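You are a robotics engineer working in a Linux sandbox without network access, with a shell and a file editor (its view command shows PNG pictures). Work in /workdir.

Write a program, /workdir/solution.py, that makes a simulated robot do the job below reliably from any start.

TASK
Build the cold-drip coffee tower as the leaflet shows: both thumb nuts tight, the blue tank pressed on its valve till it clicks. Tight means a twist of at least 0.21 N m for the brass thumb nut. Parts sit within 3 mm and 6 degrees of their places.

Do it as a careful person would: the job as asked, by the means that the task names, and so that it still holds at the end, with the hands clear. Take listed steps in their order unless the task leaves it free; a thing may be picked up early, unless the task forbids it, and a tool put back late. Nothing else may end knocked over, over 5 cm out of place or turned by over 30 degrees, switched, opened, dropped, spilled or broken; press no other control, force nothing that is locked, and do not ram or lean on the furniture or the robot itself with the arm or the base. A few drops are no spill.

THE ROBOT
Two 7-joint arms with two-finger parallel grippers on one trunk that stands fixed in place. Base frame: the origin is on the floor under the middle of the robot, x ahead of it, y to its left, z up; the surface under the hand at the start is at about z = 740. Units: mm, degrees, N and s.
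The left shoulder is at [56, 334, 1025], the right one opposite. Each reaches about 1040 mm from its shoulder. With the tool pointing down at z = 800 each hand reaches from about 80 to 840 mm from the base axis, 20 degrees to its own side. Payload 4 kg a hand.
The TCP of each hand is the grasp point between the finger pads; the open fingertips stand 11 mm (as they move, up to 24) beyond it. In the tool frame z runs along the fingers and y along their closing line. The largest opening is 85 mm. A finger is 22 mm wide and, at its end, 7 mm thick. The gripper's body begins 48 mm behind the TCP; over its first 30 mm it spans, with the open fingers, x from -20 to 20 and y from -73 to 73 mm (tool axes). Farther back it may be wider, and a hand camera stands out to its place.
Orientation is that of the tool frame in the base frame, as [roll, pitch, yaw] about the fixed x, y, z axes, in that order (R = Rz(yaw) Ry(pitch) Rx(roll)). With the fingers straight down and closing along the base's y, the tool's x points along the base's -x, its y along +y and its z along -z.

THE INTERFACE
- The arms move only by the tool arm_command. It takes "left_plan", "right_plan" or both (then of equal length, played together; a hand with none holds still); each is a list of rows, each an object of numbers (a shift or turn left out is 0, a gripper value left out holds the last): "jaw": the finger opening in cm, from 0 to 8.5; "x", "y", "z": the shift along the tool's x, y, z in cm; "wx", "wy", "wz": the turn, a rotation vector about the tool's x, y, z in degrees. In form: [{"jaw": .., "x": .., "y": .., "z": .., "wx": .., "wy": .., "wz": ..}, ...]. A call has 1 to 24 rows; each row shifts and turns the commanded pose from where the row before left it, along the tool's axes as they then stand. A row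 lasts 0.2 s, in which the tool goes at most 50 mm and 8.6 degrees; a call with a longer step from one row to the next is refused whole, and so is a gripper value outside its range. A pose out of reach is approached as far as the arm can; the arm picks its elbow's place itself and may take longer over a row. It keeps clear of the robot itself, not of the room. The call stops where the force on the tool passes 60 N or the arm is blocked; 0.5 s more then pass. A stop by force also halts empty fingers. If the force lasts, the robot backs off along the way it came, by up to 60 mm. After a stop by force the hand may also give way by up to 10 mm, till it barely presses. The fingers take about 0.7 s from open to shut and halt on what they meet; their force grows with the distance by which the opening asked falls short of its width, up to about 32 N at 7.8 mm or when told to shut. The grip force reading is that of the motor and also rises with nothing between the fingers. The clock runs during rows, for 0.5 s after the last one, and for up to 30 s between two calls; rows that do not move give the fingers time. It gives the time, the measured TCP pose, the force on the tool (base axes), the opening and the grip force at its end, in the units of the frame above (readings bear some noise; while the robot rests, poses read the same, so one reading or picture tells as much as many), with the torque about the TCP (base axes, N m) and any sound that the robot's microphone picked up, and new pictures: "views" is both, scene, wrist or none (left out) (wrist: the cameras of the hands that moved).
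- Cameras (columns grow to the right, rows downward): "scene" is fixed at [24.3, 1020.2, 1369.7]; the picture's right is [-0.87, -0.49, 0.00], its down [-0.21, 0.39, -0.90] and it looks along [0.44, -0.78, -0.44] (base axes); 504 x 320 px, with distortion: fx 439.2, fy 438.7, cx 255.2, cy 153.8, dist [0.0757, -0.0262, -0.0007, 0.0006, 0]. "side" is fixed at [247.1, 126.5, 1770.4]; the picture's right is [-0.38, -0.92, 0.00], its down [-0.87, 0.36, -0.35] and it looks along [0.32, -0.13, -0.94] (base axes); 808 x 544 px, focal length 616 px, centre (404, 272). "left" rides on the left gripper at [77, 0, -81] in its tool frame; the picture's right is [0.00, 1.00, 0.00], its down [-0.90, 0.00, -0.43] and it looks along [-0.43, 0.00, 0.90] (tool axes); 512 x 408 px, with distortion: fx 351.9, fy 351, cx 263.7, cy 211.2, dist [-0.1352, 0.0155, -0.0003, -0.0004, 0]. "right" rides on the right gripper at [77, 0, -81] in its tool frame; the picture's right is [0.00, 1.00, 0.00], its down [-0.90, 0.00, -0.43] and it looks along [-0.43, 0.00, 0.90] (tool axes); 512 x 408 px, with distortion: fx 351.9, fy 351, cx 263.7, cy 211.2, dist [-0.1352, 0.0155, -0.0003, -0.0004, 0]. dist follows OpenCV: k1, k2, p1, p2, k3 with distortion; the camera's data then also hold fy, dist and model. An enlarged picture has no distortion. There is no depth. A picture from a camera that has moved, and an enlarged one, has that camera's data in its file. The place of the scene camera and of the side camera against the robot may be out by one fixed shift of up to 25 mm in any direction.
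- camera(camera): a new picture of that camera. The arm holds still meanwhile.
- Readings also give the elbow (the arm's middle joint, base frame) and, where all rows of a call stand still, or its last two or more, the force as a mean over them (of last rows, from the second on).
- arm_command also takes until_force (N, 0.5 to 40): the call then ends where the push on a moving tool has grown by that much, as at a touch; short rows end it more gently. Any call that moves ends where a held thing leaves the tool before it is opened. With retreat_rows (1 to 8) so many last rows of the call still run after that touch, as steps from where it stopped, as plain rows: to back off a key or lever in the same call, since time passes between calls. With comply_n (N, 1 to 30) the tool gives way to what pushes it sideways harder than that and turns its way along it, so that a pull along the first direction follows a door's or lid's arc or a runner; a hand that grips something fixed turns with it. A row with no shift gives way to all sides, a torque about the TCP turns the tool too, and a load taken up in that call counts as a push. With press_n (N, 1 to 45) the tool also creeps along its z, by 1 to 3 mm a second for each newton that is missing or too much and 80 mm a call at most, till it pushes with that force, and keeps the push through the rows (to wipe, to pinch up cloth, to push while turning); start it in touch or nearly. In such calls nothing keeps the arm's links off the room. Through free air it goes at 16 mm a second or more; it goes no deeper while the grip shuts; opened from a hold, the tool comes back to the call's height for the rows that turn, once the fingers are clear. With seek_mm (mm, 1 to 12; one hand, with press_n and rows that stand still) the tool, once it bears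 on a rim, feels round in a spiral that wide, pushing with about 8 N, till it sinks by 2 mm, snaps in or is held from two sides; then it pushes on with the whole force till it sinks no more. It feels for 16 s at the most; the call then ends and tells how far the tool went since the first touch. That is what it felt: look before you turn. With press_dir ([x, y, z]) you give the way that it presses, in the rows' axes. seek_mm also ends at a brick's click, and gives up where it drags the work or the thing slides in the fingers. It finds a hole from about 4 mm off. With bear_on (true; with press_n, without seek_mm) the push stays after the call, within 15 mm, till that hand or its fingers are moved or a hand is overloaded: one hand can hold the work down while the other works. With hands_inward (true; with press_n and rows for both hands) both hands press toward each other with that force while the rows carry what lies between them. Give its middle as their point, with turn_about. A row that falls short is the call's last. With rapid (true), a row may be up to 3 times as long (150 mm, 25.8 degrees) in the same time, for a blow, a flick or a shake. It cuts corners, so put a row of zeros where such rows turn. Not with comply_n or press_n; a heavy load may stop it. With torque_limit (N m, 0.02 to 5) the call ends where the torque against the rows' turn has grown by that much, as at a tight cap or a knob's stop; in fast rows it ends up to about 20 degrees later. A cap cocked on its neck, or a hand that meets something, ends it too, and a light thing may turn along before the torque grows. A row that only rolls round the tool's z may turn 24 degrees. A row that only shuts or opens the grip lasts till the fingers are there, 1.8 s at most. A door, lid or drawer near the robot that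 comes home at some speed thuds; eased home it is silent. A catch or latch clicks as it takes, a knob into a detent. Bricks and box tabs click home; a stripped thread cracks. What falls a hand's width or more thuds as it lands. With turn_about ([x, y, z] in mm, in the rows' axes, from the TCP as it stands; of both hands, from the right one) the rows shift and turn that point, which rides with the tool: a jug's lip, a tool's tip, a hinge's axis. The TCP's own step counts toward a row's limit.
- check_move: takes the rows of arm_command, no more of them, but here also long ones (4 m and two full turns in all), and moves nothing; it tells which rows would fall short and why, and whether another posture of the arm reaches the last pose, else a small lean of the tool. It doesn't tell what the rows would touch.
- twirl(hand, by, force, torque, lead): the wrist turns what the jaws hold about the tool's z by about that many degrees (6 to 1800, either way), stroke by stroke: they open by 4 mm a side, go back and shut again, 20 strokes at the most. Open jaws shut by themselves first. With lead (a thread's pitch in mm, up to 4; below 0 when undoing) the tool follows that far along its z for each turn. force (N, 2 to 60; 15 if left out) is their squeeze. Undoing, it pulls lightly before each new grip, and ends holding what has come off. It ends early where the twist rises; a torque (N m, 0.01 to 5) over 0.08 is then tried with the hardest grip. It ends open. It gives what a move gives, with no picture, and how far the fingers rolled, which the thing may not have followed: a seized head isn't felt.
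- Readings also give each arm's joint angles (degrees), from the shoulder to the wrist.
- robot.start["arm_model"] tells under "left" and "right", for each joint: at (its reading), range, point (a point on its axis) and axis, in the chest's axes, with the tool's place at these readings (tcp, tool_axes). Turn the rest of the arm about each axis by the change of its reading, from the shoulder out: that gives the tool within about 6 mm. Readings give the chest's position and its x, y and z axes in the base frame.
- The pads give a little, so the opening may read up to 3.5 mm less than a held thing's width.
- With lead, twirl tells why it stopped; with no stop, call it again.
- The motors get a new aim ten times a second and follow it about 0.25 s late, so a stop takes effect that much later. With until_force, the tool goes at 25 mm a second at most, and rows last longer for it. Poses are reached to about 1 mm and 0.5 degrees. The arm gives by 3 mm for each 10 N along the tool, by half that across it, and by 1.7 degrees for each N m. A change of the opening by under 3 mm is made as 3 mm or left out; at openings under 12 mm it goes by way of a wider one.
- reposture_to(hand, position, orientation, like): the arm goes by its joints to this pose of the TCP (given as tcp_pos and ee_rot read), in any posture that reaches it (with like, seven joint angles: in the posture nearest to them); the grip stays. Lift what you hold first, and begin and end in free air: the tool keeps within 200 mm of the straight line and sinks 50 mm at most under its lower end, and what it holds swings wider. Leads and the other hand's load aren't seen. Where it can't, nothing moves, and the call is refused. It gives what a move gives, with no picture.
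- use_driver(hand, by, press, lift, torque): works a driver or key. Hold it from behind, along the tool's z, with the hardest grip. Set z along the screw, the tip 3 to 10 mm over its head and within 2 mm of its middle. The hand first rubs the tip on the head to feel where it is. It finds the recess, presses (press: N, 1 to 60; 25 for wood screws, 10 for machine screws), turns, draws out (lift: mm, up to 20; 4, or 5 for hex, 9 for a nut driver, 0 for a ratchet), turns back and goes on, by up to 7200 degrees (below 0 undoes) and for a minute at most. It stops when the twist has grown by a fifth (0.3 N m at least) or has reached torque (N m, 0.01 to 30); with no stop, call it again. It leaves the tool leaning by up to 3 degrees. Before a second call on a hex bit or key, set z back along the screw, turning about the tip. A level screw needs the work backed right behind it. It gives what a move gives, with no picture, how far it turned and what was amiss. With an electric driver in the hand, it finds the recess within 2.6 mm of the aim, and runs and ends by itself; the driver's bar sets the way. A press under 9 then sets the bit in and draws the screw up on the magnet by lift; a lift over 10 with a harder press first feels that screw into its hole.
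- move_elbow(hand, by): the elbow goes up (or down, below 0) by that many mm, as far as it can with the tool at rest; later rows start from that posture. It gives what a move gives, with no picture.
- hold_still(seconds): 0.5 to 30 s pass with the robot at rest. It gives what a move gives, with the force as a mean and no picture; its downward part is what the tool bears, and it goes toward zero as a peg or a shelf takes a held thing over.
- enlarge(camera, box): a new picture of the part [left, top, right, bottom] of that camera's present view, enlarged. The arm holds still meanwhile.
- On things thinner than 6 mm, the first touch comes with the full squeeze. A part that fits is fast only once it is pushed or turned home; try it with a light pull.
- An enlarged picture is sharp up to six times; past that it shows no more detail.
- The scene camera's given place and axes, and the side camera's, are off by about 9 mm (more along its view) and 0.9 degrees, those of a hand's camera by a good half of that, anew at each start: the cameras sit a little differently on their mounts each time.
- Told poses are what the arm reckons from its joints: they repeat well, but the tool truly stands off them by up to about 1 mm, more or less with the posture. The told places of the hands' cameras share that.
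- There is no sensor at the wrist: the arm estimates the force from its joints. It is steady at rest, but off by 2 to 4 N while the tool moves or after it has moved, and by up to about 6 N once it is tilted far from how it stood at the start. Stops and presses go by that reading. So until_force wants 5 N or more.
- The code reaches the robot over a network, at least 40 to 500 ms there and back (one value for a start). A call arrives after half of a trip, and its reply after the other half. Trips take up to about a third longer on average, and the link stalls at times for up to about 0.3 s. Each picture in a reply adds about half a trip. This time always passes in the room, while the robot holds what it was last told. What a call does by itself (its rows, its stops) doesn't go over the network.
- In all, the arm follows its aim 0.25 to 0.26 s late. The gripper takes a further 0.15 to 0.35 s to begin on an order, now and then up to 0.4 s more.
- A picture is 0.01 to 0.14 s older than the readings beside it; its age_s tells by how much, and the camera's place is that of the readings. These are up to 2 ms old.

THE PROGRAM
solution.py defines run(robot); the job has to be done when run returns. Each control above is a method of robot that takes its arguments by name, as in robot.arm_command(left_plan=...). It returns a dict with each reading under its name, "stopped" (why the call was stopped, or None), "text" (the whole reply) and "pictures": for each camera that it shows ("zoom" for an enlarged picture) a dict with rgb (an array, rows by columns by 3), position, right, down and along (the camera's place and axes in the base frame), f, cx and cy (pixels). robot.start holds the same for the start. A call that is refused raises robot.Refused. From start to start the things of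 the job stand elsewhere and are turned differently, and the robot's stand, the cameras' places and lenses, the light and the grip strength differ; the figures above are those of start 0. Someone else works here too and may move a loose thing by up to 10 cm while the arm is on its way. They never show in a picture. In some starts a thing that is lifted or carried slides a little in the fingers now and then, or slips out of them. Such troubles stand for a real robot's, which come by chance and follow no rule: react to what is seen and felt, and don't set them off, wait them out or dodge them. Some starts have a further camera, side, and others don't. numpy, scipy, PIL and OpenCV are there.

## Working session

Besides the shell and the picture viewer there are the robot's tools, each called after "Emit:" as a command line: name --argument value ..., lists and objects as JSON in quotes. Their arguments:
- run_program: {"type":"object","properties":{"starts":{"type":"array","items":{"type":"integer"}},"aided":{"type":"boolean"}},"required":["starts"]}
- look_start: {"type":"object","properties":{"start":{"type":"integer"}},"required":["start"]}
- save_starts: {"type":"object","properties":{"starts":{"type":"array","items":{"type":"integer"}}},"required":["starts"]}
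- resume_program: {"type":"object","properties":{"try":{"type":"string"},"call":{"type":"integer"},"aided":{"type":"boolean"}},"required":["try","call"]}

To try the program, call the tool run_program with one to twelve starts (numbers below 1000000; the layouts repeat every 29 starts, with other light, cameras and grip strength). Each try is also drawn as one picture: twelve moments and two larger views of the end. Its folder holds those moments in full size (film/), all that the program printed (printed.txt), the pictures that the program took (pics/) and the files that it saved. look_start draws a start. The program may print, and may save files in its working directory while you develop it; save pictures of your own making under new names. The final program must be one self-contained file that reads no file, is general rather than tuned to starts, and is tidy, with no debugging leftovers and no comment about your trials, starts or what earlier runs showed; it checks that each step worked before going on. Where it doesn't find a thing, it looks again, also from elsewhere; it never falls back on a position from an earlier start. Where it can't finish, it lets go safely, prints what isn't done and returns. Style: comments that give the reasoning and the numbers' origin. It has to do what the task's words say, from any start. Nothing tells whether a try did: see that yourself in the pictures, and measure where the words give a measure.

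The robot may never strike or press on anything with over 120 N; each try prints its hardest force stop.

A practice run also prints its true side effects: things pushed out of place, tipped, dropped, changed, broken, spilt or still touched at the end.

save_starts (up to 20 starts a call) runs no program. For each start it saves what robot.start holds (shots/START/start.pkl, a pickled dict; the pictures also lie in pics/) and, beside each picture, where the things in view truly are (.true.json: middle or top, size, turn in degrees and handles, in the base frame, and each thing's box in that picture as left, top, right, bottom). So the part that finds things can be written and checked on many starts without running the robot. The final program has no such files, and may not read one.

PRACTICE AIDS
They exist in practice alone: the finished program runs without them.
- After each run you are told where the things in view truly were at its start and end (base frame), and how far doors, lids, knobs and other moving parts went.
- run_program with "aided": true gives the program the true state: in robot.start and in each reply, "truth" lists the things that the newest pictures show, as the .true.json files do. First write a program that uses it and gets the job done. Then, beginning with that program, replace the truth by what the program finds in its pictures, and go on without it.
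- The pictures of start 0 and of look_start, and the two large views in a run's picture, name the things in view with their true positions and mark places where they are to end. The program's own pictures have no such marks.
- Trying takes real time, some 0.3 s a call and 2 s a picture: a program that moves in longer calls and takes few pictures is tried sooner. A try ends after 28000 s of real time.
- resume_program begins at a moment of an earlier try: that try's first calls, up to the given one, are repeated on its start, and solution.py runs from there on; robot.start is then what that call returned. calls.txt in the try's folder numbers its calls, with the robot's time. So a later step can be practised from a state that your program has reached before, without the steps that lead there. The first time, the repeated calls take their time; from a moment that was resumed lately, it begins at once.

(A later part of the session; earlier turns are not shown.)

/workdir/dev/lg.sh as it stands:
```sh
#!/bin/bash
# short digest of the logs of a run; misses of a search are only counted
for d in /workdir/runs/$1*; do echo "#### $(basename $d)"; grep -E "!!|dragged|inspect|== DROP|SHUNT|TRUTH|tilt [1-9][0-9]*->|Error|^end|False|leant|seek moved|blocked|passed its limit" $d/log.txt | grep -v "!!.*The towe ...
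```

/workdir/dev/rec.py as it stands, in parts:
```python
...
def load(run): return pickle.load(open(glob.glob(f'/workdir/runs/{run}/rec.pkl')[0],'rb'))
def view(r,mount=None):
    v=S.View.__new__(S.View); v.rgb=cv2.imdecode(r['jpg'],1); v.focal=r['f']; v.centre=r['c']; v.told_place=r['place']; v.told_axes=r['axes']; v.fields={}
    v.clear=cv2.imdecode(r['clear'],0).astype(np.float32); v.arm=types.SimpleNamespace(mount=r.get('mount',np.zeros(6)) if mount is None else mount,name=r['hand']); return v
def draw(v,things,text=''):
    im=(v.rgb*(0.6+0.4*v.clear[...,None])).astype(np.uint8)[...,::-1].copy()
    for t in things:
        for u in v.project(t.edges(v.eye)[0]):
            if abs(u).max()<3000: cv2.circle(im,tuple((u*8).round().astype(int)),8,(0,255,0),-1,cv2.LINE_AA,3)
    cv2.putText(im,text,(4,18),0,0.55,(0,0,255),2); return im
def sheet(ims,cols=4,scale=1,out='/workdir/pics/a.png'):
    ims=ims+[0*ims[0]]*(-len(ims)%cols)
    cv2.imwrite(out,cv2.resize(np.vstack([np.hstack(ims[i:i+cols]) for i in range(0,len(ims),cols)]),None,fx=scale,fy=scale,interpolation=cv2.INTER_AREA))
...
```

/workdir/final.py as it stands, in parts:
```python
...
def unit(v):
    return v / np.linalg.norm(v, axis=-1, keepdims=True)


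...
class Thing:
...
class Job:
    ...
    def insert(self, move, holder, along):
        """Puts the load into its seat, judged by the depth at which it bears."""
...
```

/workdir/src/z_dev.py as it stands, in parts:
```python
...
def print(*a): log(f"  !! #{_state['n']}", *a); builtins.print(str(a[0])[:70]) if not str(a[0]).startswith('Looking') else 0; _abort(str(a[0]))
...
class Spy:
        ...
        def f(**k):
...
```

Emit:
run_program --starts '[102,103,104,105,106,116,117,118,119,120,121,122]' --aided true

```text
start 102: the program ran to its end; ended at 1263 s after 546 calls; force stops 0; side effects: none; picture: runs/039_start102/film.png
truly, at the start (base frame, mm): tower base middle [595.0, -107.0, 849.0], turned 85.0 degrees; clear carafe middle [739.0, -46.0, 770.0], turned -82.0 degrees; black funnel middle [443.0, 114.0, 748.0], turned 114.0 degrees; dark shelf board middle [594.0, 128.0, 746.0], turned -94.0 degrees; amber grounds cup middle [712.0, 64.0, 767.0], turned -84.0 degrees; mesh filter middle [521.0, 95.0, 761.0], turned 93.0 degrees; white drip spreader middle [742.0, 205.0, 747.0], turned 164.0 degrees; pale shelf board middle [455.0, -148.0, 746.0], turned 77.0 degrees; steel drip valve middle [750.0, -411.0, 761.0], turned -159.0 degrees; wooden tank lid middle [524.0, -319.0, 752.0], turned -135.0 degrees; brass thumb nut middle [708.0, -206.0, 747.0], turned -73.0 degrees; brass thumb nut middle [667.0, -435.0, 747.0], turned -98.0 degrees; blue water tank middle [538.0, -525.0, 773.0], turned 156.0 degrees
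truly, at the end (base frame, mm): tower base middle [595.0, -107.0, 849.0], turned 85.0 degrees; clear carafe middle [596.0, -108.0, 792.0], turned -63.0 degrees; black funnel middle [596.0, -108.0, 822.0], turned 124.0 degrees; dark shelf board middle [596.0, -108.0, 858.0], turned -95.0 degrees; amber grounds cup middle [597.0, -107.0, 869.0], turned -118.0 degrees; mesh filter middle [597.0, -107.0, 866.0], turned 54.0 degrees; white drip spreader middle [597.0, -107.0, 896.0], turned 122.0 degrees; pale shelf board middle [596.0, -108.0, 942.0], turned 85.0 degrees; steel drip valve middle [595.0, -107.0, 947.0], turned -126.0 degrees; wooden tank lid middle [595.0, -106.0, 1023.0], turned -124.0 degrees; brass thumb nut middle [590.0, -177.0, 955.0], turned -99.0 degrees; brass thumb nut middle [601.0, -38.0, 955.0], turned -87.0 degrees; blue water tank middle [595.0, -107.0, 985.0], turned -164.0 degrees
The tower stands, with both nuts tight and the tank clicked home.

start 103: the program ran to its end; ended at 1452 s after 618 calls; force stops 0; side effects: none; picture: runs/039_start103/film.png
truly, at the start (base frame, mm): tower base middle [412.0, -13.0, 849.0], turned 103.0 degrees; clear carafe middle [426.0, 211.0, 770.0], turned 149.0 degrees; black funnel middle [569.0, 443.0, 748.0], turned -15.0 degrees; dark shelf board middle [527.0, 237.0, 746.0], turned -84.0 degrees; amber grounds cup middle [632.0, 239.0, 767.0], turned -108.0 degrees; mesh filter middle [757.0, 452.0, 761.0], turned -90.0 degrees; white drip spreader middle [822.0, 275.0, 747.0], turned 61.0 degrees; pale shelf board middle [546.0, -93.0, 746.0], turned 97.0 degrees; steel drip valve middle [521.0, -335.0, 761.0], turned 13.0 degrees; wooden tank lid middle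 [638.0, 74.0, 752.0], turned 103.0 degrees; brass thumb nut middle [674.0, -130.0, 747.0], turned 73.0 degrees; brass thumb nut middle [594.0, -301.0, 747.0], turned 150.0 degrees; blue water tank middle [543.0, 85.0, 773.0], turned -22.0 degrees; leaflet middle [840.0, -36.0, 873.0], turned -89.0 degrees
truly, at the end (base frame, mm): tower base middle [412.0, -13.0, 849.0], turned 103.0 degrees; clear carafe middle [413.0, -13.0, 792.0], turned 147.0 degrees; black funnel middle [412.0, -12.0, 822.0], turned -40.0 degrees; dark shelf board middle [413.0, -14.0, 858.0], turned 103.0 degrees; amber grounds cup middle [413.0, -13.0, 869.0], turned -124.0 degrees; mesh filter middle [413.0, -13.0, 866.0], turned -152.0 degrees; white drip spreader middle [413.0, -13.0, 896.0], turned 15.0 degrees; pale shelf board middle [413.0, -14.0, 942.0], turned 103.0 degrees; steel drip valve middle [413.0, -14.0, 947.0], turned 161.0 degrees; wooden tank lid middle [414.0, -13.0, 1023.0], turned 79.0 degrees; brass thumb nut middle [396.0, 55.0, 955.0], turned 86.0 degrees; brass thumb nut middle [429.0, -81.0, 955.0], turned 163.0 degrees; blue water tank middle [413.0, -14.0, 985.0], turned -39.0 degrees
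The tower stands, with both nuts tight and the tank clicked home.

start 104: the program ran to its end; ended at 1604 s after 643 calls; force stops 0; side effects: none; picture: runs/039_start104/film.png
truly, at the start (base frame, mm): tower base middle [662.0, 28.0, 849.0], turned 3.0 degrees; clear carafe middle [703.0, 201.0, 770.0], turned 129.0 degrees; black funnel middle [616.0, 162.0, 748.0], turned 86.0 degrees; dark shelf board middle [469.0, 265.0, 746.0], turned -98.0 degrees; amber grounds cup middle [636.0, 366.0, 767.0], turned 169.0 degrees; mesh filter middle [455.0, 481.0, 761.0], turned 88.0 degrees; white drip spreader middle [606.0, 252.0, 747.0], turned 28.0 degrees; pale shelf board middle [550.0, -159.0, 746.0], turned -87.0 degrees; steel drip valve middle [535.0, -324.0, 761.0], turned -130.0 degrees; wooden tank lid middle [672.0, -169.0, 752.0], turned -156.0 degrees; brass thumb nut middle [431.0, -138.0, 747.0], turned 123.0 degrees; brass thumb nut middle [752.0, -265.0, 747.0], turned -90.0 degrees; blue water tank middle [449.0, 26.0, 773.0], turned -143.0 degrees
truly, at the end (base frame, mm): tower base middle [564.0, 19.0, 849.0], turned 3.0 degrees; clear carafe middle [565.0, 18.0, 792.0], turned 113.0 degrees; black funnel middle [565.0, 18.0, 822.0], turned 82.0 degrees; dark shelf board middle [564.0, 19.0, 858.0], turned -177.0 degrees; amber grounds cup middle [564.0, 18.0, 869.0], turned 138.0 degrees; mesh filter middle [564.0, 17.0, 866.0], turned 46.0 degrees; white drip spreader middle [564.0, 17.0, 896.0], turned 9.0 degrees; pale shelf board middle [565.0, 18.0, 942.0], turned 3.0 degrees; steel drip valve middle [565.0, 18.0, 947.0], turned -104.0 degrees; wooden tank lid middle [565.0, 18.0, 1023.0], turned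 -138.0 degrees; brass thumb nut middle [494.0, 15.0, 955.0], turned 123.0 degrees; brass thumb nut middle [634.0, 22.0, 955.0], turned -61.0 degrees; blue water tank middle [565.0, 18.0, 985.0], turned -136.0 degrees
The tower stands, with both nuts tight and the tank clicked home.

start 105: the program ran to its end; ended at 1379 s after 637 calls; force stops 0; side effects: none; picture: runs/039_start105/film.png
truly, at the start (base frame, mm): tower base middle [635.0, 5.0, 849.0], turned 66.0 degrees; clear carafe middle [424.0, 63.0, 770.0], turned -176.0 degrees; black funnel middle [471.0, -22.0, 748.0], turned -31.0 degrees; dark shelf board middle [521.0, 255.0, 746.0], turned 6.0 degrees; amber grounds cup middle [780.0, -243.0, 767.0], turned -81.0 degrees; mesh filter middle [776.0, 8.0, 761.0], turned -62.0 degrees; white drip spreader middle [753.0, 201.0, 747.0], turned 96.0 degrees; pale shelf board middle [665.0, -338.0, 746.0], turned 85.0 degrees; steel drip valve middle [638.0, -510.0, 761.0], turned 23.0 degrees; wooden tank lid middle [560.0, -171.0, 752.0], turned 166.0 degrees; brass thumb nut middle [822.0, -323.0, 747.0], turned -152.0 degrees; brass thumb nut middle [429.0, -247.0, 747.0], turned 153.0 degrees; blue water tank middle [465.0, -139.0, 773.0], turned -13.0 degrees
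truly, at the end (base frame, mm): tower base middle [618.0, 18.0, 849.0], turned 78.0 degrees; clear carafe middle [619.0, 18.0, 792.0], turned 164.0 degrees; black funnel middle [619.0, 18.0, 822.0], turned -51.0 degrees; dark shelf board middle [618.0, 17.0, 858.0], turned -103.0 degrees; amber grounds cup middle [619.0, 18.0, 869.0], turned -56.0 degrees; mesh filter middle [619.0, 18.0, 866.0], turned -89.0 degrees; white drip spreader middle [619.0, 18.0, 896.0], turned 45.0 degrees; pale shelf board middle [619.0, 18.0, 942.0], turned -102.0 degrees; steel drip valve middle [619.0, 17.0, 947.0], turned 64.0 degrees; wooden tank lid middle [619.0, 17.0, 1023.0], turned -176.0 degrees; brass thumb nut middle [633.0, 86.0, 955.0], turned -100.0 degrees; brass thumb nut middle [603.0, -51.0, 955.0], turned 122.0 degrees; blue water tank middle [619.0, 17.0, 985.0], turned 12.0 degrees
The tower stands, with both nuts tight and the tank clicked home.

start 106: the program ran to its end; ended at 1209 s after 508 calls; force stops 0; side effects: none; picture: runs/039_start106/film.png
truly, at the start (base frame, mm): tower base middle [557.0, -62.0, 849.0], turned -97.0 degrees; clear carafe middle [514.0, 165.0, 770.0], turned -33.0 degrees; black funnel middle [440.0, 80.0, 748.0], turned -92.0 degrees; dark shelf board middle [667.0, 188.0, 746.0], turned -77.0 degrees; amber grounds cup middle [719.0, 3.0, 767.0], turned -81.0 degrees; mesh filter middle [378.0, 257.0, 761.0], turned -142.0 degrees; white drip spreader middle [495.0, 259.0, 747.0], turned 63.0 degrees; pale shelf board middle [605.0, -426.0, 746.0], turned -118.0 degrees; steel drip valve middle [729.0, -307.0, 761.0], turned -103.0 degrees; wooden tank lid middle [677.0, -102.0, 752.0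], turned 115.0 degrees; brass thumb nut middle [449.0, -29.0, 747.0], turned -124.0 degrees; brass thumb nut middle [471.0, -531.0, 747.0], turned -115.0 degrees; blue water tank middle [431.0, -119.0, 773.0], turned -122.0 degrees
truly, at the end (base frame, mm): tower base middle [557.0, -61.0, 849.0], turned -97.0 degrees; clear carafe middle [557.0, -61.0, 792.0], turned -40.0 degrees; black funnel middle [557.0, -61.0, 822.0], turned -114.0 degrees; dark shelf board middle [557.0, -62.0, 858.0], turned -97.0 degrees; amber grounds cup middle [557.0, -61.0, 869.0], turned -111.0 degrees; mesh filter middle [557.0, -60.0, 866.0], turned -174.0 degrees; white drip spreader middle [557.0, -61.0, 896.0], turned 41.0 degrees; pale shelf board middle [557.0, -62.0, 942.0], turned -97.0 degrees; steel drip valve middle [556.0, -61.0, 947.0], turned -73.0 degrees; wooden tank lid middle [556.0, -61.0, 1023.0], turned 123.0 degrees; brass thumb nut middle [548.0, -131.0, 955.0], turned 157.0 degrees; brass thumb nut middle [565.0, 8.0, 955.0], turned -87.0 degrees; blue water tank middle [556.0, -61.0, 985.0], turned -167.0 degrees
The tower stands, with both nuts tight and the tank clicked home.

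start 116: the program ran to its end; ended at 1194 s after 509 calls; force stops 0; side effects: none; picture: runs/039_start116/film.png
truly, at the start (base frame, mm): tower base middle [585.0, -19.0, 849.0], turned -89.0 degrees; clear carafe middle [386.0, 224.0, 770.0], turned 93.0 degrees; black funnel middle [513.0, 252.0, 748.0], turned -127.0 degrees; dark shelf board middle [451.0, 26.0, 746.0], turned -74.0 degrees; amber grounds cup middle [502.0, 366.0, 767.0], turned -151.0 degrees; mesh filter middle [719.0, -11.0, 761.0], turned 171.0 degrees; white drip spreader middle [645.0, 321.0, 747.0], turned 113.0 degrees; pale shelf board middle [487.0, -417.0, 746.0], turned -23.0 degrees; steel drip valve middle [562.0, -255.0, 761.0], turned 50.0 degrees; wooden tank lid middle [760.0, -217.0, 752.0], turned 39.0 degrees; brass thumb nut middle [351.0, -22.0, 747.0], turned -124.0 degrees; brass thumb nut middle [417.0, -168.0, 747.0], turned 177.0 degrees; blue water tank middle [670.0, 173.0, 773.0], turned -41.0 degrees
truly, at the end (base frame, mm): tower base middle [585.0, -19.0, 849.0], turned -89.0 degrees; clear carafe middle [586.0, -20.0, 792.0], turned 86.0 degrees; black funnel middle [586.0, -20.0, 822.0], turned -142.0 degrees; dark shelf board middle [585.0, -20.0, 858.0], turned -89.0 degrees; amber grounds cup middle [585.0, -21.0, 869.0], turned 173.0 degrees; mesh filter middle [585.0, -20.0, 866.0], turned -173.0 degrees; white drip spreader middle [586.0, -22.0, 896.0], turned 83.0 degrees; pale shelf board middle [586.0, -20.0, 942.0], turned 91.0 degrees; wooden tank lid middle [587.0, -19.0, 1023.0], turned 62.0 degrees; brass thumb nut middle [584.0, 51.0, 955.0], turned -114.0 degrees; brass thumb nut middle [587.0, -89.0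, 955.0], turned 130.0 degrees; blue water tank middle [586.0, -19.0, 985.0], turned -55.0 degrees
The tower stands, with both nuts tight and the tank clicked home.

start 117: the program ran to its end; ended at 1354 s after 601 calls; force stops 0; side effects: none; picture: runs/039_start117/film.png
truly, at the start (base frame, mm): tower base middle [685.0, -262.0, 849.0], turned 96.0 degrees; clear carafe middle [801.0, 9.0, 770.0], turned 87.0 degrees; black funnel middle [465.0, 48.0, 748.0], turned 38.0 degrees; dark shelf board middle [734.0, 131.0, 746.0], turned -161.0 degrees; amber grounds cup middle [556.0, 310.0, 767.0], turned 171.0 degrees; mesh filter middle [705.0, 296.0, 761.0], turned -161.0 degrees; white drip spreader middle [571.0, 142.0, 747.0], turned 41.0 degrees; pale shelf board middle [613.0, -501.0, 746.0], turned -3.0 degrees; steel drip valve middle [567.0, -394.0, 761.0], turned -153.0 degrees; wooden tank lid middle [716.0, -66.0, 752.0], turned -101.0 degrees; brass thumb nut middle [598.0, -62.0, 747.0], turned -24.0 degrees; brass thumb nut middle [520.0, -97.0, 747.0], turned -78.0 degrees; blue water tank middle [519.0, -300.0, 773.0], turned -140.0 degrees
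truly, at the end (base frame, mm): tower base middle [685.0, -262.0, 849.0], turned 96.0 degrees; clear carafe middle [685.0, -262.0, 792.0], turned 123.0 degrees; black funnel middle [686.0, -261.0, 822.0], turned 29.0 degrees; dark shelf board middle [685.0, -262.0, 858.0], turned -84.0 degrees; amber grounds cup middle [685.0, -262.0, 869.0], turned -176.0 degrees; mesh filter middle [685.0, -263.0, 866.0], turned 168.0 degrees; white drip spreader middle [685.0, -262.0, 896.0], turned 46.0 degrees; pale shelf board middle [686.0, -262.0, 942.0], turned 96.0 degrees; steel drip valve middle [686.0, -263.0, 947.0], turned 162.0 degrees; wooden tank lid middle [686.0, -263.0, 1023.0], turned -118.0 degrees; brass thumb nut middle [678.0, -192.0, 955.0], turned -67.0 degrees; brass thumb nut middle [692.0, -332.0, 955.0], turned -136.0 degrees; blue water tank middle [686.0, -263.0, 985.0], turned -148.0 degrees
The tower stands, with both nuts tight and the tank clicked home.

start 118: the program ran to its end; ended at 1199 s after 534 calls; force stops 0; side effects: none; picture: runs/039_start118/film.png
truly, at the start (base frame, mm): tower base middle [562.0, -55.0, 849.0], turned -178.0 degrees; clear carafe middle [612.0, 89.0, 770.0], turned -109.0 degrees; black funnel middle [438.0, 160.0, 748.0], turned -136.0 degrees; dark shelf board middle [441.0, 350.0, 746.0], turned -55.0 degrees; amber grounds cup middle [736.0, 33.0, 767.0], turned 9.0 degrees; mesh filter middle [672.0, 412.0, 761.0], turned -87.0 degrees; white drip spreader middle [740.0, 234.0, 747.0], turned 143.0 degrees; pale shelf board middle [561.0, -243.0, 746.0], turned -94.0 degrees; steel drip valve middle [651.0, -344.0, 761.0], turned 80.0 degrees; wooden tank lid middle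 [733.0, -68.0, 752.0], turned -115.0 degrees; brass thumb nut middle [747.0, -283.0, 747.0], turned -55.0 degrees; brass thumb nut middle [394.0, -105.0, 747.0], turned 145.0 degrees; blue water tank middle [674.0, -226.0, 773.0], turned 0.0 degrees
truly, at the end (base frame, mm): tower base middle [562.0, -54.0, 849.0], turned -178.0 degrees; clear carafe middle [562.0, -54.0, 792.0], turned -115.0 degrees; black funnel middle [562.0, -54.0, 822.0], turned -135.0 degrees; dark shelf board middle [562.0, -54.0, 858.0], turned 2.0 degrees; amber grounds cup middle [562.0, -53.0, 869.0], turned -12.0 degrees; mesh filter middle [562.0, -54.0, 866.0], turned -130.0 degrees; white drip spreader middle [562.0, -53.0, 896.0], turned 116.0 degrees; pale shelf board middle [563.0, -53.0, 942.0], turned -178.0 degrees; steel drip valve middle [563.0, -54.0, 947.0], turned 112.0 degrees; wooden tank lid middle [563.0, -54.0, 1023.0], turned -113.0 degrees; brass thumb nut middle [632.0, -52.0, 955.0], turned -20.0 degrees; brass thumb nut middle [492.0, -56.0, 955.0], turned -173.0 degrees; blue water tank middle [563.0, -54.0, 985.0], turned -1.0 degrees
The tower stands, with both nuts tight and the tank clicked home.

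start 119: the program ran to its end; ended at 1645 s after 740 calls; force stops 0; side effects: none; picture: runs/039_start119/film.png
truly, at the start (base frame, mm): tower base middle [695.0, 56.0, 849.0], turned -100.0 degrees; clear carafe middle [519.0, 274.0, 770.0], turned 103.0 degrees; black funnel middle [530.0, 401.0, 748.0], turned -78.0 degrees; dark shelf board middle [674.0, 449.0, 746.0], turned -104.0 degrees; amber grounds cup middle [511.0, 88.0, 767.0], turned -23.0 degrees; mesh filter middle [821.0, 295.0, 761.0], turned -82.0 degrees; white drip spreader middle [673.0, 246.0, 747.0], turned -157.0 degrees; pale shelf board middle [562.0, -77.0, 746.0], turned -98.0 degrees; steel drip valve middle [773.0, -310.0, 761.0], turned 127.0 degrees; wooden tank lid middle [687.0, -231.0, 752.0], turned 28.0 degrees; brass thumb nut middle [602.0, -247.0, 747.0], turned 35.0 degrees; brass thumb nut middle [485.0, -34.0, 747.0], turned 82.0 degrees; blue water tank middle [719.0, -121.0, 773.0], turned -32.0 degrees
truly, at the end (base frame, mm): tower base middle [640.0, 80.0, 849.0], turned -124.0 degrees; clear carafe middle [640.0, 81.0, 792.0], turned 144.0 degrees; black funnel middle [641.0, 81.0, 822.0], turned -69.0 degrees; dark shelf board middle [641.0, 81.0, 858.0], turned 56.0 degrees; amber grounds cup middle [641.0, 80.0, 869.0], turned 76.0 degrees; mesh filter middle [642.0, 80.0, 866.0], turned -79.0 degrees; white drip spreader middle [641.0, 80.0, 896.0], turned 177.0 degrees; pale shelf board middle [640.0, 80.0, 942.0], turned 56.0 degrees; steel drip valve middle [640.0, 81.0, 947.0], turned 158.0 degrees; wooden tank lid middle [640.0, 80.0, 1023.0], turned 30.0 degrees; brass thumb nut middle [679.0, 139.0, 955.0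], turned 32.0 degrees; brass thumb nut middle [601.0, 22.0, 955.0], turned 85.0 degrees; blue water tank middle [640.0, 81.0, 985.0], turned -20.0 degrees
The tower stands, with both nuts tight and the tank clicked home.

start 120: the program ran to its end; ended at 1566 s after 684 calls; force stops 0; side effects: none; picture: runs/039_start120/film.png
truly, at the start (base frame, mm): tower base middle [520.0, -47.0, 849.0], turned -71.0 degrees; clear carafe middle [586.0, 113.0, 770.0], turned 2.0 degrees; black funnel middle [796.0, 382.0, 748.0], turned 123.0 degrees; dark shelf board middle [548.0, 285.0, 746.0], turned 66.0 degrees; amber grounds cup middle [703.0, 89.0, 767.0], turned -38.0 degrees; mesh filter middle [676.0, -52.0, 761.0], turned -156.0 degrees; white drip spreader middle [719.0, 199.0, 747.0], turned 30.0 degrees; pale shelf board middle [702.0, -317.0, 746.0], turned -94.0 degrees; steel drip valve middle [594.0, -344.0, 761.0], turned 45.0 degrees; wooden tank lid middle [460.0, -237.0, 752.0], turned -53.0 degrees; brass thumb nut middle [470.0, -346.0, 747.0], turned -7.0 degrees; brass thumb nut middle [421.0, -366.0, 747.0], turned -7.0 degrees; blue water tank middle [656.0, -169.0, 773.0], turned 172.0 degrees
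truly, at the end (base frame, mm): tower base middle [520.0, -47.0, 849.0], turned -71.0 degrees; clear carafe middle [520.0, -48.0, 792.0], turned 6.0 degrees; black funnel middle [521.0, -48.0, 822.0], turned 90.0 degrees; dark shelf board middle [521.0, -48.0, 858.0], turned -71.0 degrees; amber grounds cup middle [521.0, -48.0, 869.0], turned -48.0 degrees; mesh filter middle [521.0, -49.0, 866.0], turned -129.0 degrees; white drip spreader middle [522.0, -49.0, 896.0], turned -11.0 degrees; pale shelf board middle [521.0, -48.0, 942.0], turned -71.0 degrees; steel drip valve middle [521.0, -47.0, 947.0], turned 20.0 degrees; wooden tank lid middle [521.0, -47.0, 1023.0], turned -42.0 degrees; brass thumb nut middle [497.0, 19.0, 955.0], turned 49.0 degrees; brass thumb nut middle [543.0, -113.0, 955.0], turned -31.0 degrees; blue water tank middle [521.0, -47.0, 985.0], turned -139.0 degrees
The tower stands, with both nuts tight and the tank clicked home.

start 121: the program ran to its end; ended at 1904 s after 861 calls; force stops 0; side effects: none; picture: runs/039_start121/film.png
truly, at the start (base frame, mm): tower base middle [729.0, -75.0, 849.0], turned 180.0 degrees; clear carafe middle [838.0, 141.0, 770.0], turned -10.0 degrees; black funnel middle [541.0, 9.0, 748.0], turned 120.0 degrees; dark shelf board middle [695.0, 179.0, 746.0], turned -22.0 degrees; amber grounds cup middle [526.0, 236.0, 767.0], turned -177.0 degrees; mesh filter middle [472.0, 130.0, 761.0], turned -81.0 degrees; white drip spreader middle [634.0, 69.0, 747.0], turned -78.0 degrees; pale shelf board middle [802.0, -294.0, 746.0], turned -96.0 degrees; steel drip valve middle [527.0, -234.0, 761.0], turned 20.0 degrees; wooden tank lid middle [691.0, -353.0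, 752.0], turned 132.0 degrees; brass thumb nut middle [594.0, -123.0, 747.0], turned 96.0 degrees; brass thumb nut middle [587.0, -366.0, 747.0], turned -19.0 degrees; blue water tank middle [707.0, -580.0, 773.0], turned -176.0 degrees
truly, at the end (base frame, mm): tower base middle [585.0, -81.0, 849.0], turned -166.0 degrees; clear carafe middle [586.0, -80.0, 792.0], turned -30.0 degrees; black funnel middle [586.0, -79.0, 822.0], turned 89.0 degrees; dark shelf board middle [585.0, -80.0, 858.0], turned 14.0 degrees; amber grounds cup middle [584.0, -80.0, 869.0], turned -173.0 degrees; mesh filter middle [584.0, -79.0, 866.0], turned -107.0 degrees; white drip spreader middle [585.0, -79.0, 896.0], turned -87.0 degrees; pale shelf board middle [586.0, -79.0, 942.0], turned -166.0 degrees; steel drip valve middle [587.0, -80.0, 947.0], turned 27.0 degrees; wooden tank lid middle [587.0, -79.0, 1023.0], turned 168.0 degrees; brass thumb nut middle [653.0, -64.0, 955.0], turned 19.0 degrees; brass thumb nut middle [517.0, -97.0, 955.0], turned -20.0 degrees; blue water tank middle [587.0, -80.0, 985.0], turned -125.0 degrees
The tower stands, with both nuts tight and the tank clicked home.

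start 122: the program ran to its end; ended at 1320 s after 577 calls; force stops 0; side effects: none; picture: runs/039_start122/film.png
truly, at the start (base frame, mm): tower base middle [648.0, -9.0, 849.0], turned -152.0 degrees; clear carafe middle [487.0, 72.0, 770.0], turned -180.0 degrees; black funnel middle [470.0, 248.0, 748.0], turned 84.0 degrees; dark shelf board middle [572.0, 210.0, 746.0], turned -101.0 degrees; amber grounds cup middle [405.0, 60.0, 767.0], turned 96.0 degrees; mesh filter middle [701.0, 210.0, 761.0], turned -84.0 degrees; white drip spreader middle [713.0, 295.0, 747.0], turned -145.0 degrees; pale shelf board middle [548.0, -226.0, 746.0], turned -146.0 degrees; steel drip valve middle [632.0, -353.0, 761.0], turned -74.0 degrees; wooden tank lid middle [472.0, -83.0, 752.0], turned -75.0 degrees; brass thumb nut middle [391.0, -5.0, 747.0], turned -75.0 degrees; brass thumb nut middle [378.0, -78.0, 747.0], turned 99.0 degrees; blue water tank middle [460.0, -373.0, 773.0], turned -121.0 degrees
truly, at the end (base frame, mm): tower base middle [623.0, 40.0, 849.0], turned -120.0 degrees; clear carafe middle [624.0, 41.0, 792.0], turned 168.0 degrees; black funnel middle [624.0, 41.0, 822.0], turned 46.0 degrees; dark shelf board middle [623.0, 40.0, 858.0], turned -121.0 degrees; amber grounds cup middle [623.0, 40.0, 869.0], turned 73.0 degrees; mesh filter middle [623.0, 40.0, 866.0], turned -137.0 degrees; white drip spreader middle [623.0, 40.0, 896.0], turned 147.0 degrees; pale shelf board middle [624.0, 40.0, 942.0], turned -121.0 degrees; steel drip valve middle [624.0, 41.0, 947.0], turned -43.0 degrees; wooden tank lid middle [623.0, 41.0, 1023.0], turned -46.0 degrees; brass thumb nut middle [588.0, -20.0,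 955.0], turned -123.0 degrees; brass thumb nut middle [659.0, 101.0, 955.0], turned 119.0 degrees; blue water tank middle [624.0, 41.0, 985.0], turned -126.0 degrees
The tower stands, with both nuts tight and the tank clicked home.
```

```bash
cd /workdir; cat > dev/t37.py <<'E'
import sys; sys.path.insert(0,'/workdir/dev')
from rec import *
import re,collections
H={s[0]:s[1] for s in S.STEPS}
rel=collections.defaultdict(list); post=collections.defaultdict(list)
for d in sorted(glob.glob('runs/03[2-9]*')):
    R=load(d[5:]); F=R['fits']; T={}
    for i,r in enumerate(F):
        if r['truth'] and r['name'] not in('nut','post','stud'): T[r['name']]=np.array(r['truth'][0]['centre'])
        if r['who'][:2]==['update','insert'] and r['spans'][0]==3 and r['name'] not in('stud',):
            ax=r['tool'][1]; x=S.unit(np.cross(ax[:,1],S.UP)); x*=np.sign(x@ax[:,0]); y=np.cross(S.UP,x)
            e=r['found'][0]-r['guess'][0]
            h=[f for f in F[:i] if f['name']==H[r['name']] or (H[r['name']]=='base' and f['name']=='post')][-1]
            t=np.array(r['truth'][0]['centre'])-np.array(h['truth'][0]['centre']) if h['truth'] and r['truth'] else np.full(3,np.nan)
            post[r['name']].append((e@x,e@y,t@x,t@y,t[0],t[1],(r['hand']=='left')*2-1))
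for k,v in post.items():
    a=np.array(v); a=a[np.hypot(a[:,2],a[:,3])<5]
    print(f'{k:11}',len(a),'seen mean',a[:,:2].mean(0),'sd',a[:,:2].std(0),'| true mean',a[:,2:4].mean(0),'sd',a[:,2:4].std(0),'world',a[:,4:6].mean(0),'y*side',(a[:,3]*a[:,6]).mean().round(2))
E
OMP_NUM_THREADS=1 timeout 570 python3 dev/t37.py; awk '/install \(.dark/{p=1} /install \(.pale/{p=0} p' runs/039_start116/log.txt | grep -E "plan|post|insert|hold|lower" | cut -c1-130; ls runs/039_start116; grep -c . runs/039_start116/printed.txt
```

```text
carafe      50 seen mean [0.23 0.02] sd [0.44 0.42] | true mean [0.47 0.29] sd [0.61 0.62] world [0.26 0.36] y*side -0.03
funnel      50 seen mean [0.21 0.03] sd [0.39 0.34] | true mean [0.08 0.05] sd [0.69 0.47] world [ 0.06 -0.04] y*side -0.01
dark board  50 seen mean [0.42 0.07] sd [0.51 0.43] | true mean [ 0.25 -0.07] sd [0.59 0.68] world [ 0.3 -0.1] y*side 0.15
cup         50 seen mean [0.35 0.01] sd [0.47 0.48] | true mean [0.1  0.01] sd [0.8  0.64] world [ 0.02 -0.08] y*side -0.11
filter      49 seen mean [ 0.21 -0.25] sd [0.62 0.74] | true mean [ 0.29 -0.14] sd [0.66 0.9 ] world [ 0.22 -0.1 ] y*side -0.02
spreader    49 seen mean [ 0.32 -0.04] sd [0.43 0.47] | true mean [ 0.22 -0.07] sd [0.62 0.62] world [ 0.08 -0.2 ] y*side -0.09
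pale board  48 seen mean [ 0.2  -0.08] sd [0.47 0.4 ] | true mean [ 0.11 -0.35] sd [0.65 0.62] world [ 0.48 -0.17] y*side 0.35
valve       47 seen mean [ 0.22 -0.23] sd [0.55 0.35] | true mean [-0.18  0.21] sd [0.65 0.63] world [-0.23  0.02] y*side -0.15
tank        47 seen mean [-0.33  0.08] sd [0.33 0.41] | true mean [0.02 0.07] sd [0.54 0.65] world [-0.09  0.09] y*side -0.19
lid         47 seen mean [-0.14  0.11] sd [0.39 0.41] | true mean [0.11 0.15] sd [0.47 0.62] world [0.   0.21] y*side -0.17
  plan dark board at [451.  26.] right pitch 0 az 106->91 cost 5.5 
    #136 fit post measure_posts m=1.51 d=[0.6 0.6 0. ] err [ 0.3 -0.6  0. ] tilt 0
    #138 fit post measure_posts m=1.64 d=[-0.2  0.8  0. ] err [ 0.1 -0.5  0. ] tilt 0
    #149 hold dark board m=1.83/1.90 d=[-0.2 -0.2 -0.7] a=[-0.  -0.2 -0.1] err [-0.   0.9  0.2] tilt 0 dyaw -0.0
  #160 lower short 0.6 lateral [0.1 0.4] F [-1.4, -1.7, 3.6]
    #163 fit dark board insert m=1.28 d=[0.2 0.2 0. ] a=0.00 err [-0.6  0.7  0. ] tilt 0 dyaw -0.1
  plan cup at [501. 366.] left pitch 0 az -15->-52 cost 2.7 
    #178 fit dark board insert m=1.40 d=[-0.6 -1.5  0. ] a=-0.09 err [-1.2 -0.8  0. ] tilt 0 dyaw -0.2
    #180 hold cup m=0.99/1.16 d=[-0.1  0.   1.1] a=[ 0.  -0.5 -0. ] err [-1.9 -0.6 -0.8] tilt 0
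  #185 lower short -1.1 lateral [ 0.1 -0.3] F [-0.6, -1.6, 2.7]
    #188 fit cup insert m=1.45 d=[ 0.2 -0.3  0. ] err [-1.2 -1.3  0. ] tilt 0
  plan filter at [719. -12.] right pitch 5 az 30->46 cost 8.0 
    #203 fit cup insert m=1.82 d=[1.1 1.2 0. ] err [-0.1 -0.1  0. ] tilt 0
    #205 hold filter m=1.16/1.13 d=[ 0.  0. -0.] a=[-0.  0.  0.] err [-0.2  0.3 -0.2] tilt 0
  #215 lower short 0.4 lateral [0.1 0.8] F [-1.9, -0.3, 2.0]
    #218 fit filter insert m=0.83 d=[-0.2  0.3  0. ] err [-0.5 -0.7  0.5] tilt 0
  plan spreader at [644. 320.] left pitch 0 az -15->-44 cost 2.8 
    #237 fit cup insert m=1.32 d=[-0.9 -1.3  0. ] err [-1.  -1.4  0. ] tilt 0
    #239 hold spreader m=1.80/2.02 d=[-0.  0.  0.] a=[ 0. -0. -0.] err [-1.2 -0.8 -0.7] tilt 0
  #249 lower short 0.1 lateral [-0.  -0.6] F [0.3, -0.3, 0.7]
    #252 fit spreader insert m=2.14 d=[ 0.3 -1.   0. ] err [-0.8 -1.3  0.5] tilt 0
calls.txt
film
film.png
log.txt
pics
printed.txt
rec.pkl
solution.py
1
```

```bash
cd /workdir; dev/lg.sh 039 120 22 | grep -v "^end"; grep -H "in situ" runs/039*/log.txt | cut -c10-150;  grep -h "fit stud" runs/039*/log.txt | awk '{print $5}' | sort | head -3 | xargs; python3 /tmp/shorts.py | grep -E "^(nut|valve)" | cut -c1-60
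```

```text
#### 039_start102
 !! #199 the filter is not where it should be.
#### 039_start103
 #117 ins valve at [ 524 -284] m=1.19 tilt 127 err [ 0.5 -0.8 -0.8] tilt 128
 TRUTH odd {'valve': [([524, -277, 758], 128)]}
 plan valve at [ 525 -261] right pitch -20 az 270->90 cost 19.1 RELAY [ 560 -278] tilt 127->57
 #497 ins valve at [ 560 -260] m=1.15 tilt 57 err [ 1.3 -0.6 0.1] tilt 57
 plan valve at [ 560 -277] right pitch -44 az 95->30 cost 7.8 RELAY [ 540 -260] tilt 57->0
#### 039_start104
 dragged to [564 19] 3
 !! #221 SLIP
#### 039_start105
 dragged to [619 20] 77
 !! #321 the pale board is not where it should be.
#### 039_start106
#### 039_start116
#### 039_start117
#### 039_start118
 !! #440 the tank is not where it should be.
#### 039_start119
 dragged to [647 73] 50
 dragged to [639 79] 56
 !! #239 SLIP
#### 039_start120
 !! #428 SLIP
 #483 ins valve at [ 588 -272] m=1.30 tilt 57 err [ 0.6 -0.9 0.5] tilt 56
 TRUTH odd {'valve': [([587, -270, 755], 56)]}
 plan valve at [ 588 -289] right pitch -12 az 92->90 cost 11 RELAY [ 600 -300] tilt 57->0
 !! #504 SLIP
 #555 ins valve at [ 587 -270] m=1.28 tilt 57 err [ 0.4 -0.6 0.3] tilt 56
 TRUTH odd {'valve': [([610, -246, 755], 56)]}
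 plan valve at [ 613 -264] right pitch 12 az -82->-60 cost 14.4 RELAY [ 600 -280] tilt 57->0
#### 039_start121
 dragged to [587 -88] 9
 !! #355 the pale board is not seen clearly in the fingers.
 !! #504 SLIP
 #532 ins nut at [ 663 -224] m=1.30 tilt 179 err [-0.2 0.2 -0 ] tilt 180
 TRUTH odd {'nut': [([665, -225, 747], 180)]}
 plan nut at [ 665 -225] right pitch -44 az 228->60 cost 21.1 RELAY [ 576 -366] tilt 179->90
 #569 ins nut at [ 580 -360] m=1.15 tilt 90 err [-0.4 0.4 0.1] tilt 90
 plan nut at [ 577 -366] right pitch -44 az 60->90 cost 13.9 RELAY [ 580 -320] tilt 90->0
 !! #574 the right arm does not get to its place.
 #630 ins nut at [ 582 -358] m=1.11 tilt 90 err [-0.4 0.4 -0.2] tilt 90
 TRUTH odd {'nut': [([581, -360, 754], 90)]}
 plan nut at [ 577 -366] right pitch 52 az -120->60 cost 18.7 RELAY [ 580 -360] tilt 90->0
 #636 ['the right wrist leant on something, up to 16 N'] [590.6, -351.7, 769.4] 44.4 
 #638 ['the right wrist leant on something, up to 25 N'] [584.1, -349.1, 761.7] 44.4 
 #639 ['the right wrist leant on something, up to 12 N'] [584.8, -346, 762.6] 44.4 
 #640 ['the right wrist leant on something, up to 8 N'] [587.1, -348.5, 764.1] 44.4 
 #641 ['the right wrist leant on something, up to 4 N'] [587.2, -348, 765.9] 44.4 
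 !! #770 SLIP
#### 039_start122
 dragged to [626 41] 60
 !! #333 the nut is not where it should be.
start119/log.txt:    #734 in situ lid m=1.02/1.20 [ 0.4 -0.2 -1.9] short 1.2 err [0.9 0.3 1.2] tilt 0
start122/log.txt:    #143 in situ carafe m=1.50/1.52 [-0.1 -0.2 -3.6] short -0.5 err [-0.3 -0.5 -0.5] tilt 0
m=1.03 m=1.13 m=1.16
nut 150 [-2.  -0.2  0.2  0.4  0.6  2.8] [(3.0, '024_start0')
valve 74 [-1.8 -0.7 -0.2 -0.   0.2  3.4] [(3.4, '035_start72
```

```bash
cd /workdir; awk '/#569 inspect/{p=1} /#660/{p=0} p' runs/039_start121/log.txt | grep -v "survey\|base err" | sed 's/  */ /g' | cut -c1-220 | head -34; grep -B7 "not seen clearly" runs/039_start121/log.txt | sed 's/  */ /g' | cut -c1-160; grep -c "leant" runs/0[23]*/log.txt | grep -v ":0"
```

```text
 #569 inspect nut at [ 580. -360. 740.] 3s m=1.15 tilt 90 low 0.4 err [-0.4 0.4 0.1] tilt 90
 plan nut at [ 577. -366.] right pitch -44.0 az 60->90 cost 13.9 RELAY [ 580. -320.] tilt 90->0
 #571 fit nut approach m=1.05 d=[-0.4 -0. 0. ] err [-0.7 0.3 0.1] tilt 90
 #574 fit nut grip m=0.87 d=[2.9 0.9 0. ] err [1.4 1.6 0.1] tilt 90
 !! #574 Looking again: the right arm does not get to its place.
 #580 reposture left elbow off [ 23. -65. 6.]
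 #591 reposture right elbow off [24. 66. 6.]
 #604 reposture left elbow off [ 24. -65. 6.]
 #617 reposture right elbow off [24. 65. 6.]
 #630 inspect nut at [ 582. -358. 740.] 3s m=1.11 tilt 90 low 0.1 err [-0.4 0.4 -0.2] tilt 90
 TRUTH odd {'nut': [([581.0, -360.0, 754.0], 90)]}
 plan nut at [ 577. -366.] right pitch 52.0 az -120->60 cost 18.7 RELAY [ 580. -360.] tilt 90->0
 #631 reposture right elbow off [2. 8. 0.]
 #634 fit nut approach m=1.17 d=[0.1 0.6 0. ] err [-0.3 1. -0.2] tilt 90
 #636 arm_command ['the right wrist leant on something, up to 16 N'] F [-1.1, -4.7, -1.3] [0.36, 0.15, 0.09] [590.6, -351.7, 769.4] 44.4 
 #637 fit nut grip m=1.13 d=[0.5 0.1 0. ] err [ 0.2 1.1 -0.2] tilt 90
 #638 arm_command ['the right wrist leant on something, up to 25 N'] F [-0.8, -3.7, 1.4] [0.48, 0.0, 0.21] [584.1, -349.1, 761.7] 44.4 
 #639 arm_command ['the right wrist leant on something, up to 12 N'] F [-0.5, -1.9, -1.0] [-0.07, 0.07, 0.13] [584.8, -346.0, 762.6] 44.4 
 #640 arm_command ['the right wrist leant on something, up to 8 N'] F [-0.9, -2.4, -1.2] [0.02, 0.09, 0.14] [587.1, -348.5, 764.1] 44.4 
 #641 arm_command ['the right wrist leant on something, up to 4 N'] F [-1.1, -2.5, -0.7] [-0.03, 0.13, 0.14] [587.2, -348.0, 765.9] 44.4 
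 #644 fit nut grip m=1.22 d=[-0. 0. 0.] err [ 0.2 1.2 -0.2] tilt 90
 #649 hold nut m=1.93/1.22 d=[ 0.7 -0. -0.3] a=[-0. -0.1 -0. ] err [0.6 1.1 0.7] tilt 0
 #654 arm_command ['stopped in row 8 (right hand): touch'] F [-0.8, -3.1, -0.3] [0.25, 0.08, 0.09] [585.5, -350.6, 765.0] 26.8 
 #655 arm_command ['stopped in row 4 (right hand): touch'] F [-0.6, -2.8, -0.7] [0.22, 0.14, 0.07] [585.4, -350.4, 765.0] 26.8 
 #655 lower short 5.8 lateral [0.3 0.5] F [-0.6, -2.8, -0.7]
 #664 move_elbow ['by 81'] F [-1.5, -3.2, -0.9] [0.45, -0.31, 0.03] [566.1, -316.5, 844.6] 85.2 
 #665 inspect nut at [ 580. -360. 740.] 3s m=1.62 tilt 1 low 0.2 err [-0.5 1.1 0.3] tilt 0
 plan nut at [ 579. -360.] right pitch 0 az 15->39 cost 6.7 
 #667 fit nut approach m=1.01 d=[ 0.2 -0.2 0. ] err [-0.4 1. 0. ] tilt 0
 #670 fit nut grip m=0.93 d=[-0.2 -0.5 0. ] err [-0.6 0.5 0. ] tilt 0
 #676 fit nut grip m=0.98 d=[-0. -0.2 0. ] err [-0.6 0.2 0. ] tilt 1
 #680 fit pale board insert m=1.94 d=[-2.2 8.3 0. ] a=4.78 err [-0.5 0.3 0. ] tilt 0 dyaw -0.5
 #681 fit stud insert m=1.31 d=[-0.1 -1.1 0. ] err [0.2 0.3 0. ] tilt 0
 #683 hold nut m=0.99/0.98 d=[-0. -0. 0.] a=[ 0. -0. 0.] err [-1.1 0. -0.5] tilt 1
== #339 t=597.1 install ('pale board', 'base', 0)
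 plan pale board at [ 802. -293.] right pitch 20 az 72->9 cost 10.1 
 #341 fit post measure_posts m=2.65 d=[-0.3 -0.2 0. ] err [-0.7 0.1 0. ] tilt 0
 #343 fit post measure_posts m=2.67 d=[-0. -0.7 0. ] err [-0.4 -0.2 0. ] tilt 0
 #345 fit pale board approach m=2.80 d=[ 0. -0.5 0. ] a=0.00 err [-0.5 0.6 0. ] tilt 0 dyaw -0.0
 #348 fit pale board grip m=2.48 d=[ 0.1 -0.2 0. ] a=-0.04 err [-0.3 0.3 0. ] tilt 0 dyaw -0.1
 #351 fit pale board grip m=2.44 d=[ 0.4 -0.2 0. ] a=4.45 err [-1. 0.1 0. ] tilt 0 dyaw 0.2
 !! #355 Looking again: the pale board is not seen clearly in the fingers.
runs/022_start7/log.txt:4
runs/039_start121/log.txt:5
```

```bash
cd /workdir; OMP_NUM_THREADS=1 python3 - <<'E'
import sys; sys.path.insert(0,'dev')
from rec import *
R=load('039_start121'); ims=[]
for n in (355,573,635,642):
    r=[r for r in R['fits'] if r['n']<=n][-1]; print(r['n'],r['who'],r['match'])
    ims.append(draw(view(r),[S.Thing(r['name'],*r['found'])],f"#{r['n']} {r['match']:.2f}"))
sheet(ims,4,0.8)
print([(n,np.round(p)) for n,p,a in R['maps'][-2][1]])
E
```

```text
355 ['sight_load', 'check_hold', 'hover', 'insert', 'install'] 0.7400554656168911
571 ['update', 'approach', 'grip', 'pick', 'relay'] 1.0503215407299504
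634 ['update', 'approach', 'grip', 'pick', 'relay'] 1.1658633402355199
637 ['update', 'grip', 'pick', 'relay', 'install'] 1.1280129626094173
[('leaflet', array([ 905., -210.,  740.])), ('base', array([587., -87., 740.])), ('carafe', array([587., -87., 762.])), ('funnel', array([588., -87., 814.])), ('dark board', array([588., -87., 852.])), ('cup', array([588., -88., 842.])), ('filter', array([587., -88., 846.])), ('spreader', array([588., -88., 889.])), ('pale board', array([588., -87., 936.])), ('nut', array([517., -98., 948.])), ('lid', array([ 690., -351.,  740.])), ('tank', array([ 706., -578.,  740.])), ('tube', array([ 548., -477.,  740.])), ('valve', array([ 526., -233.,  740.])), ('nut', array([ 577., -366.,  754.]))]
```

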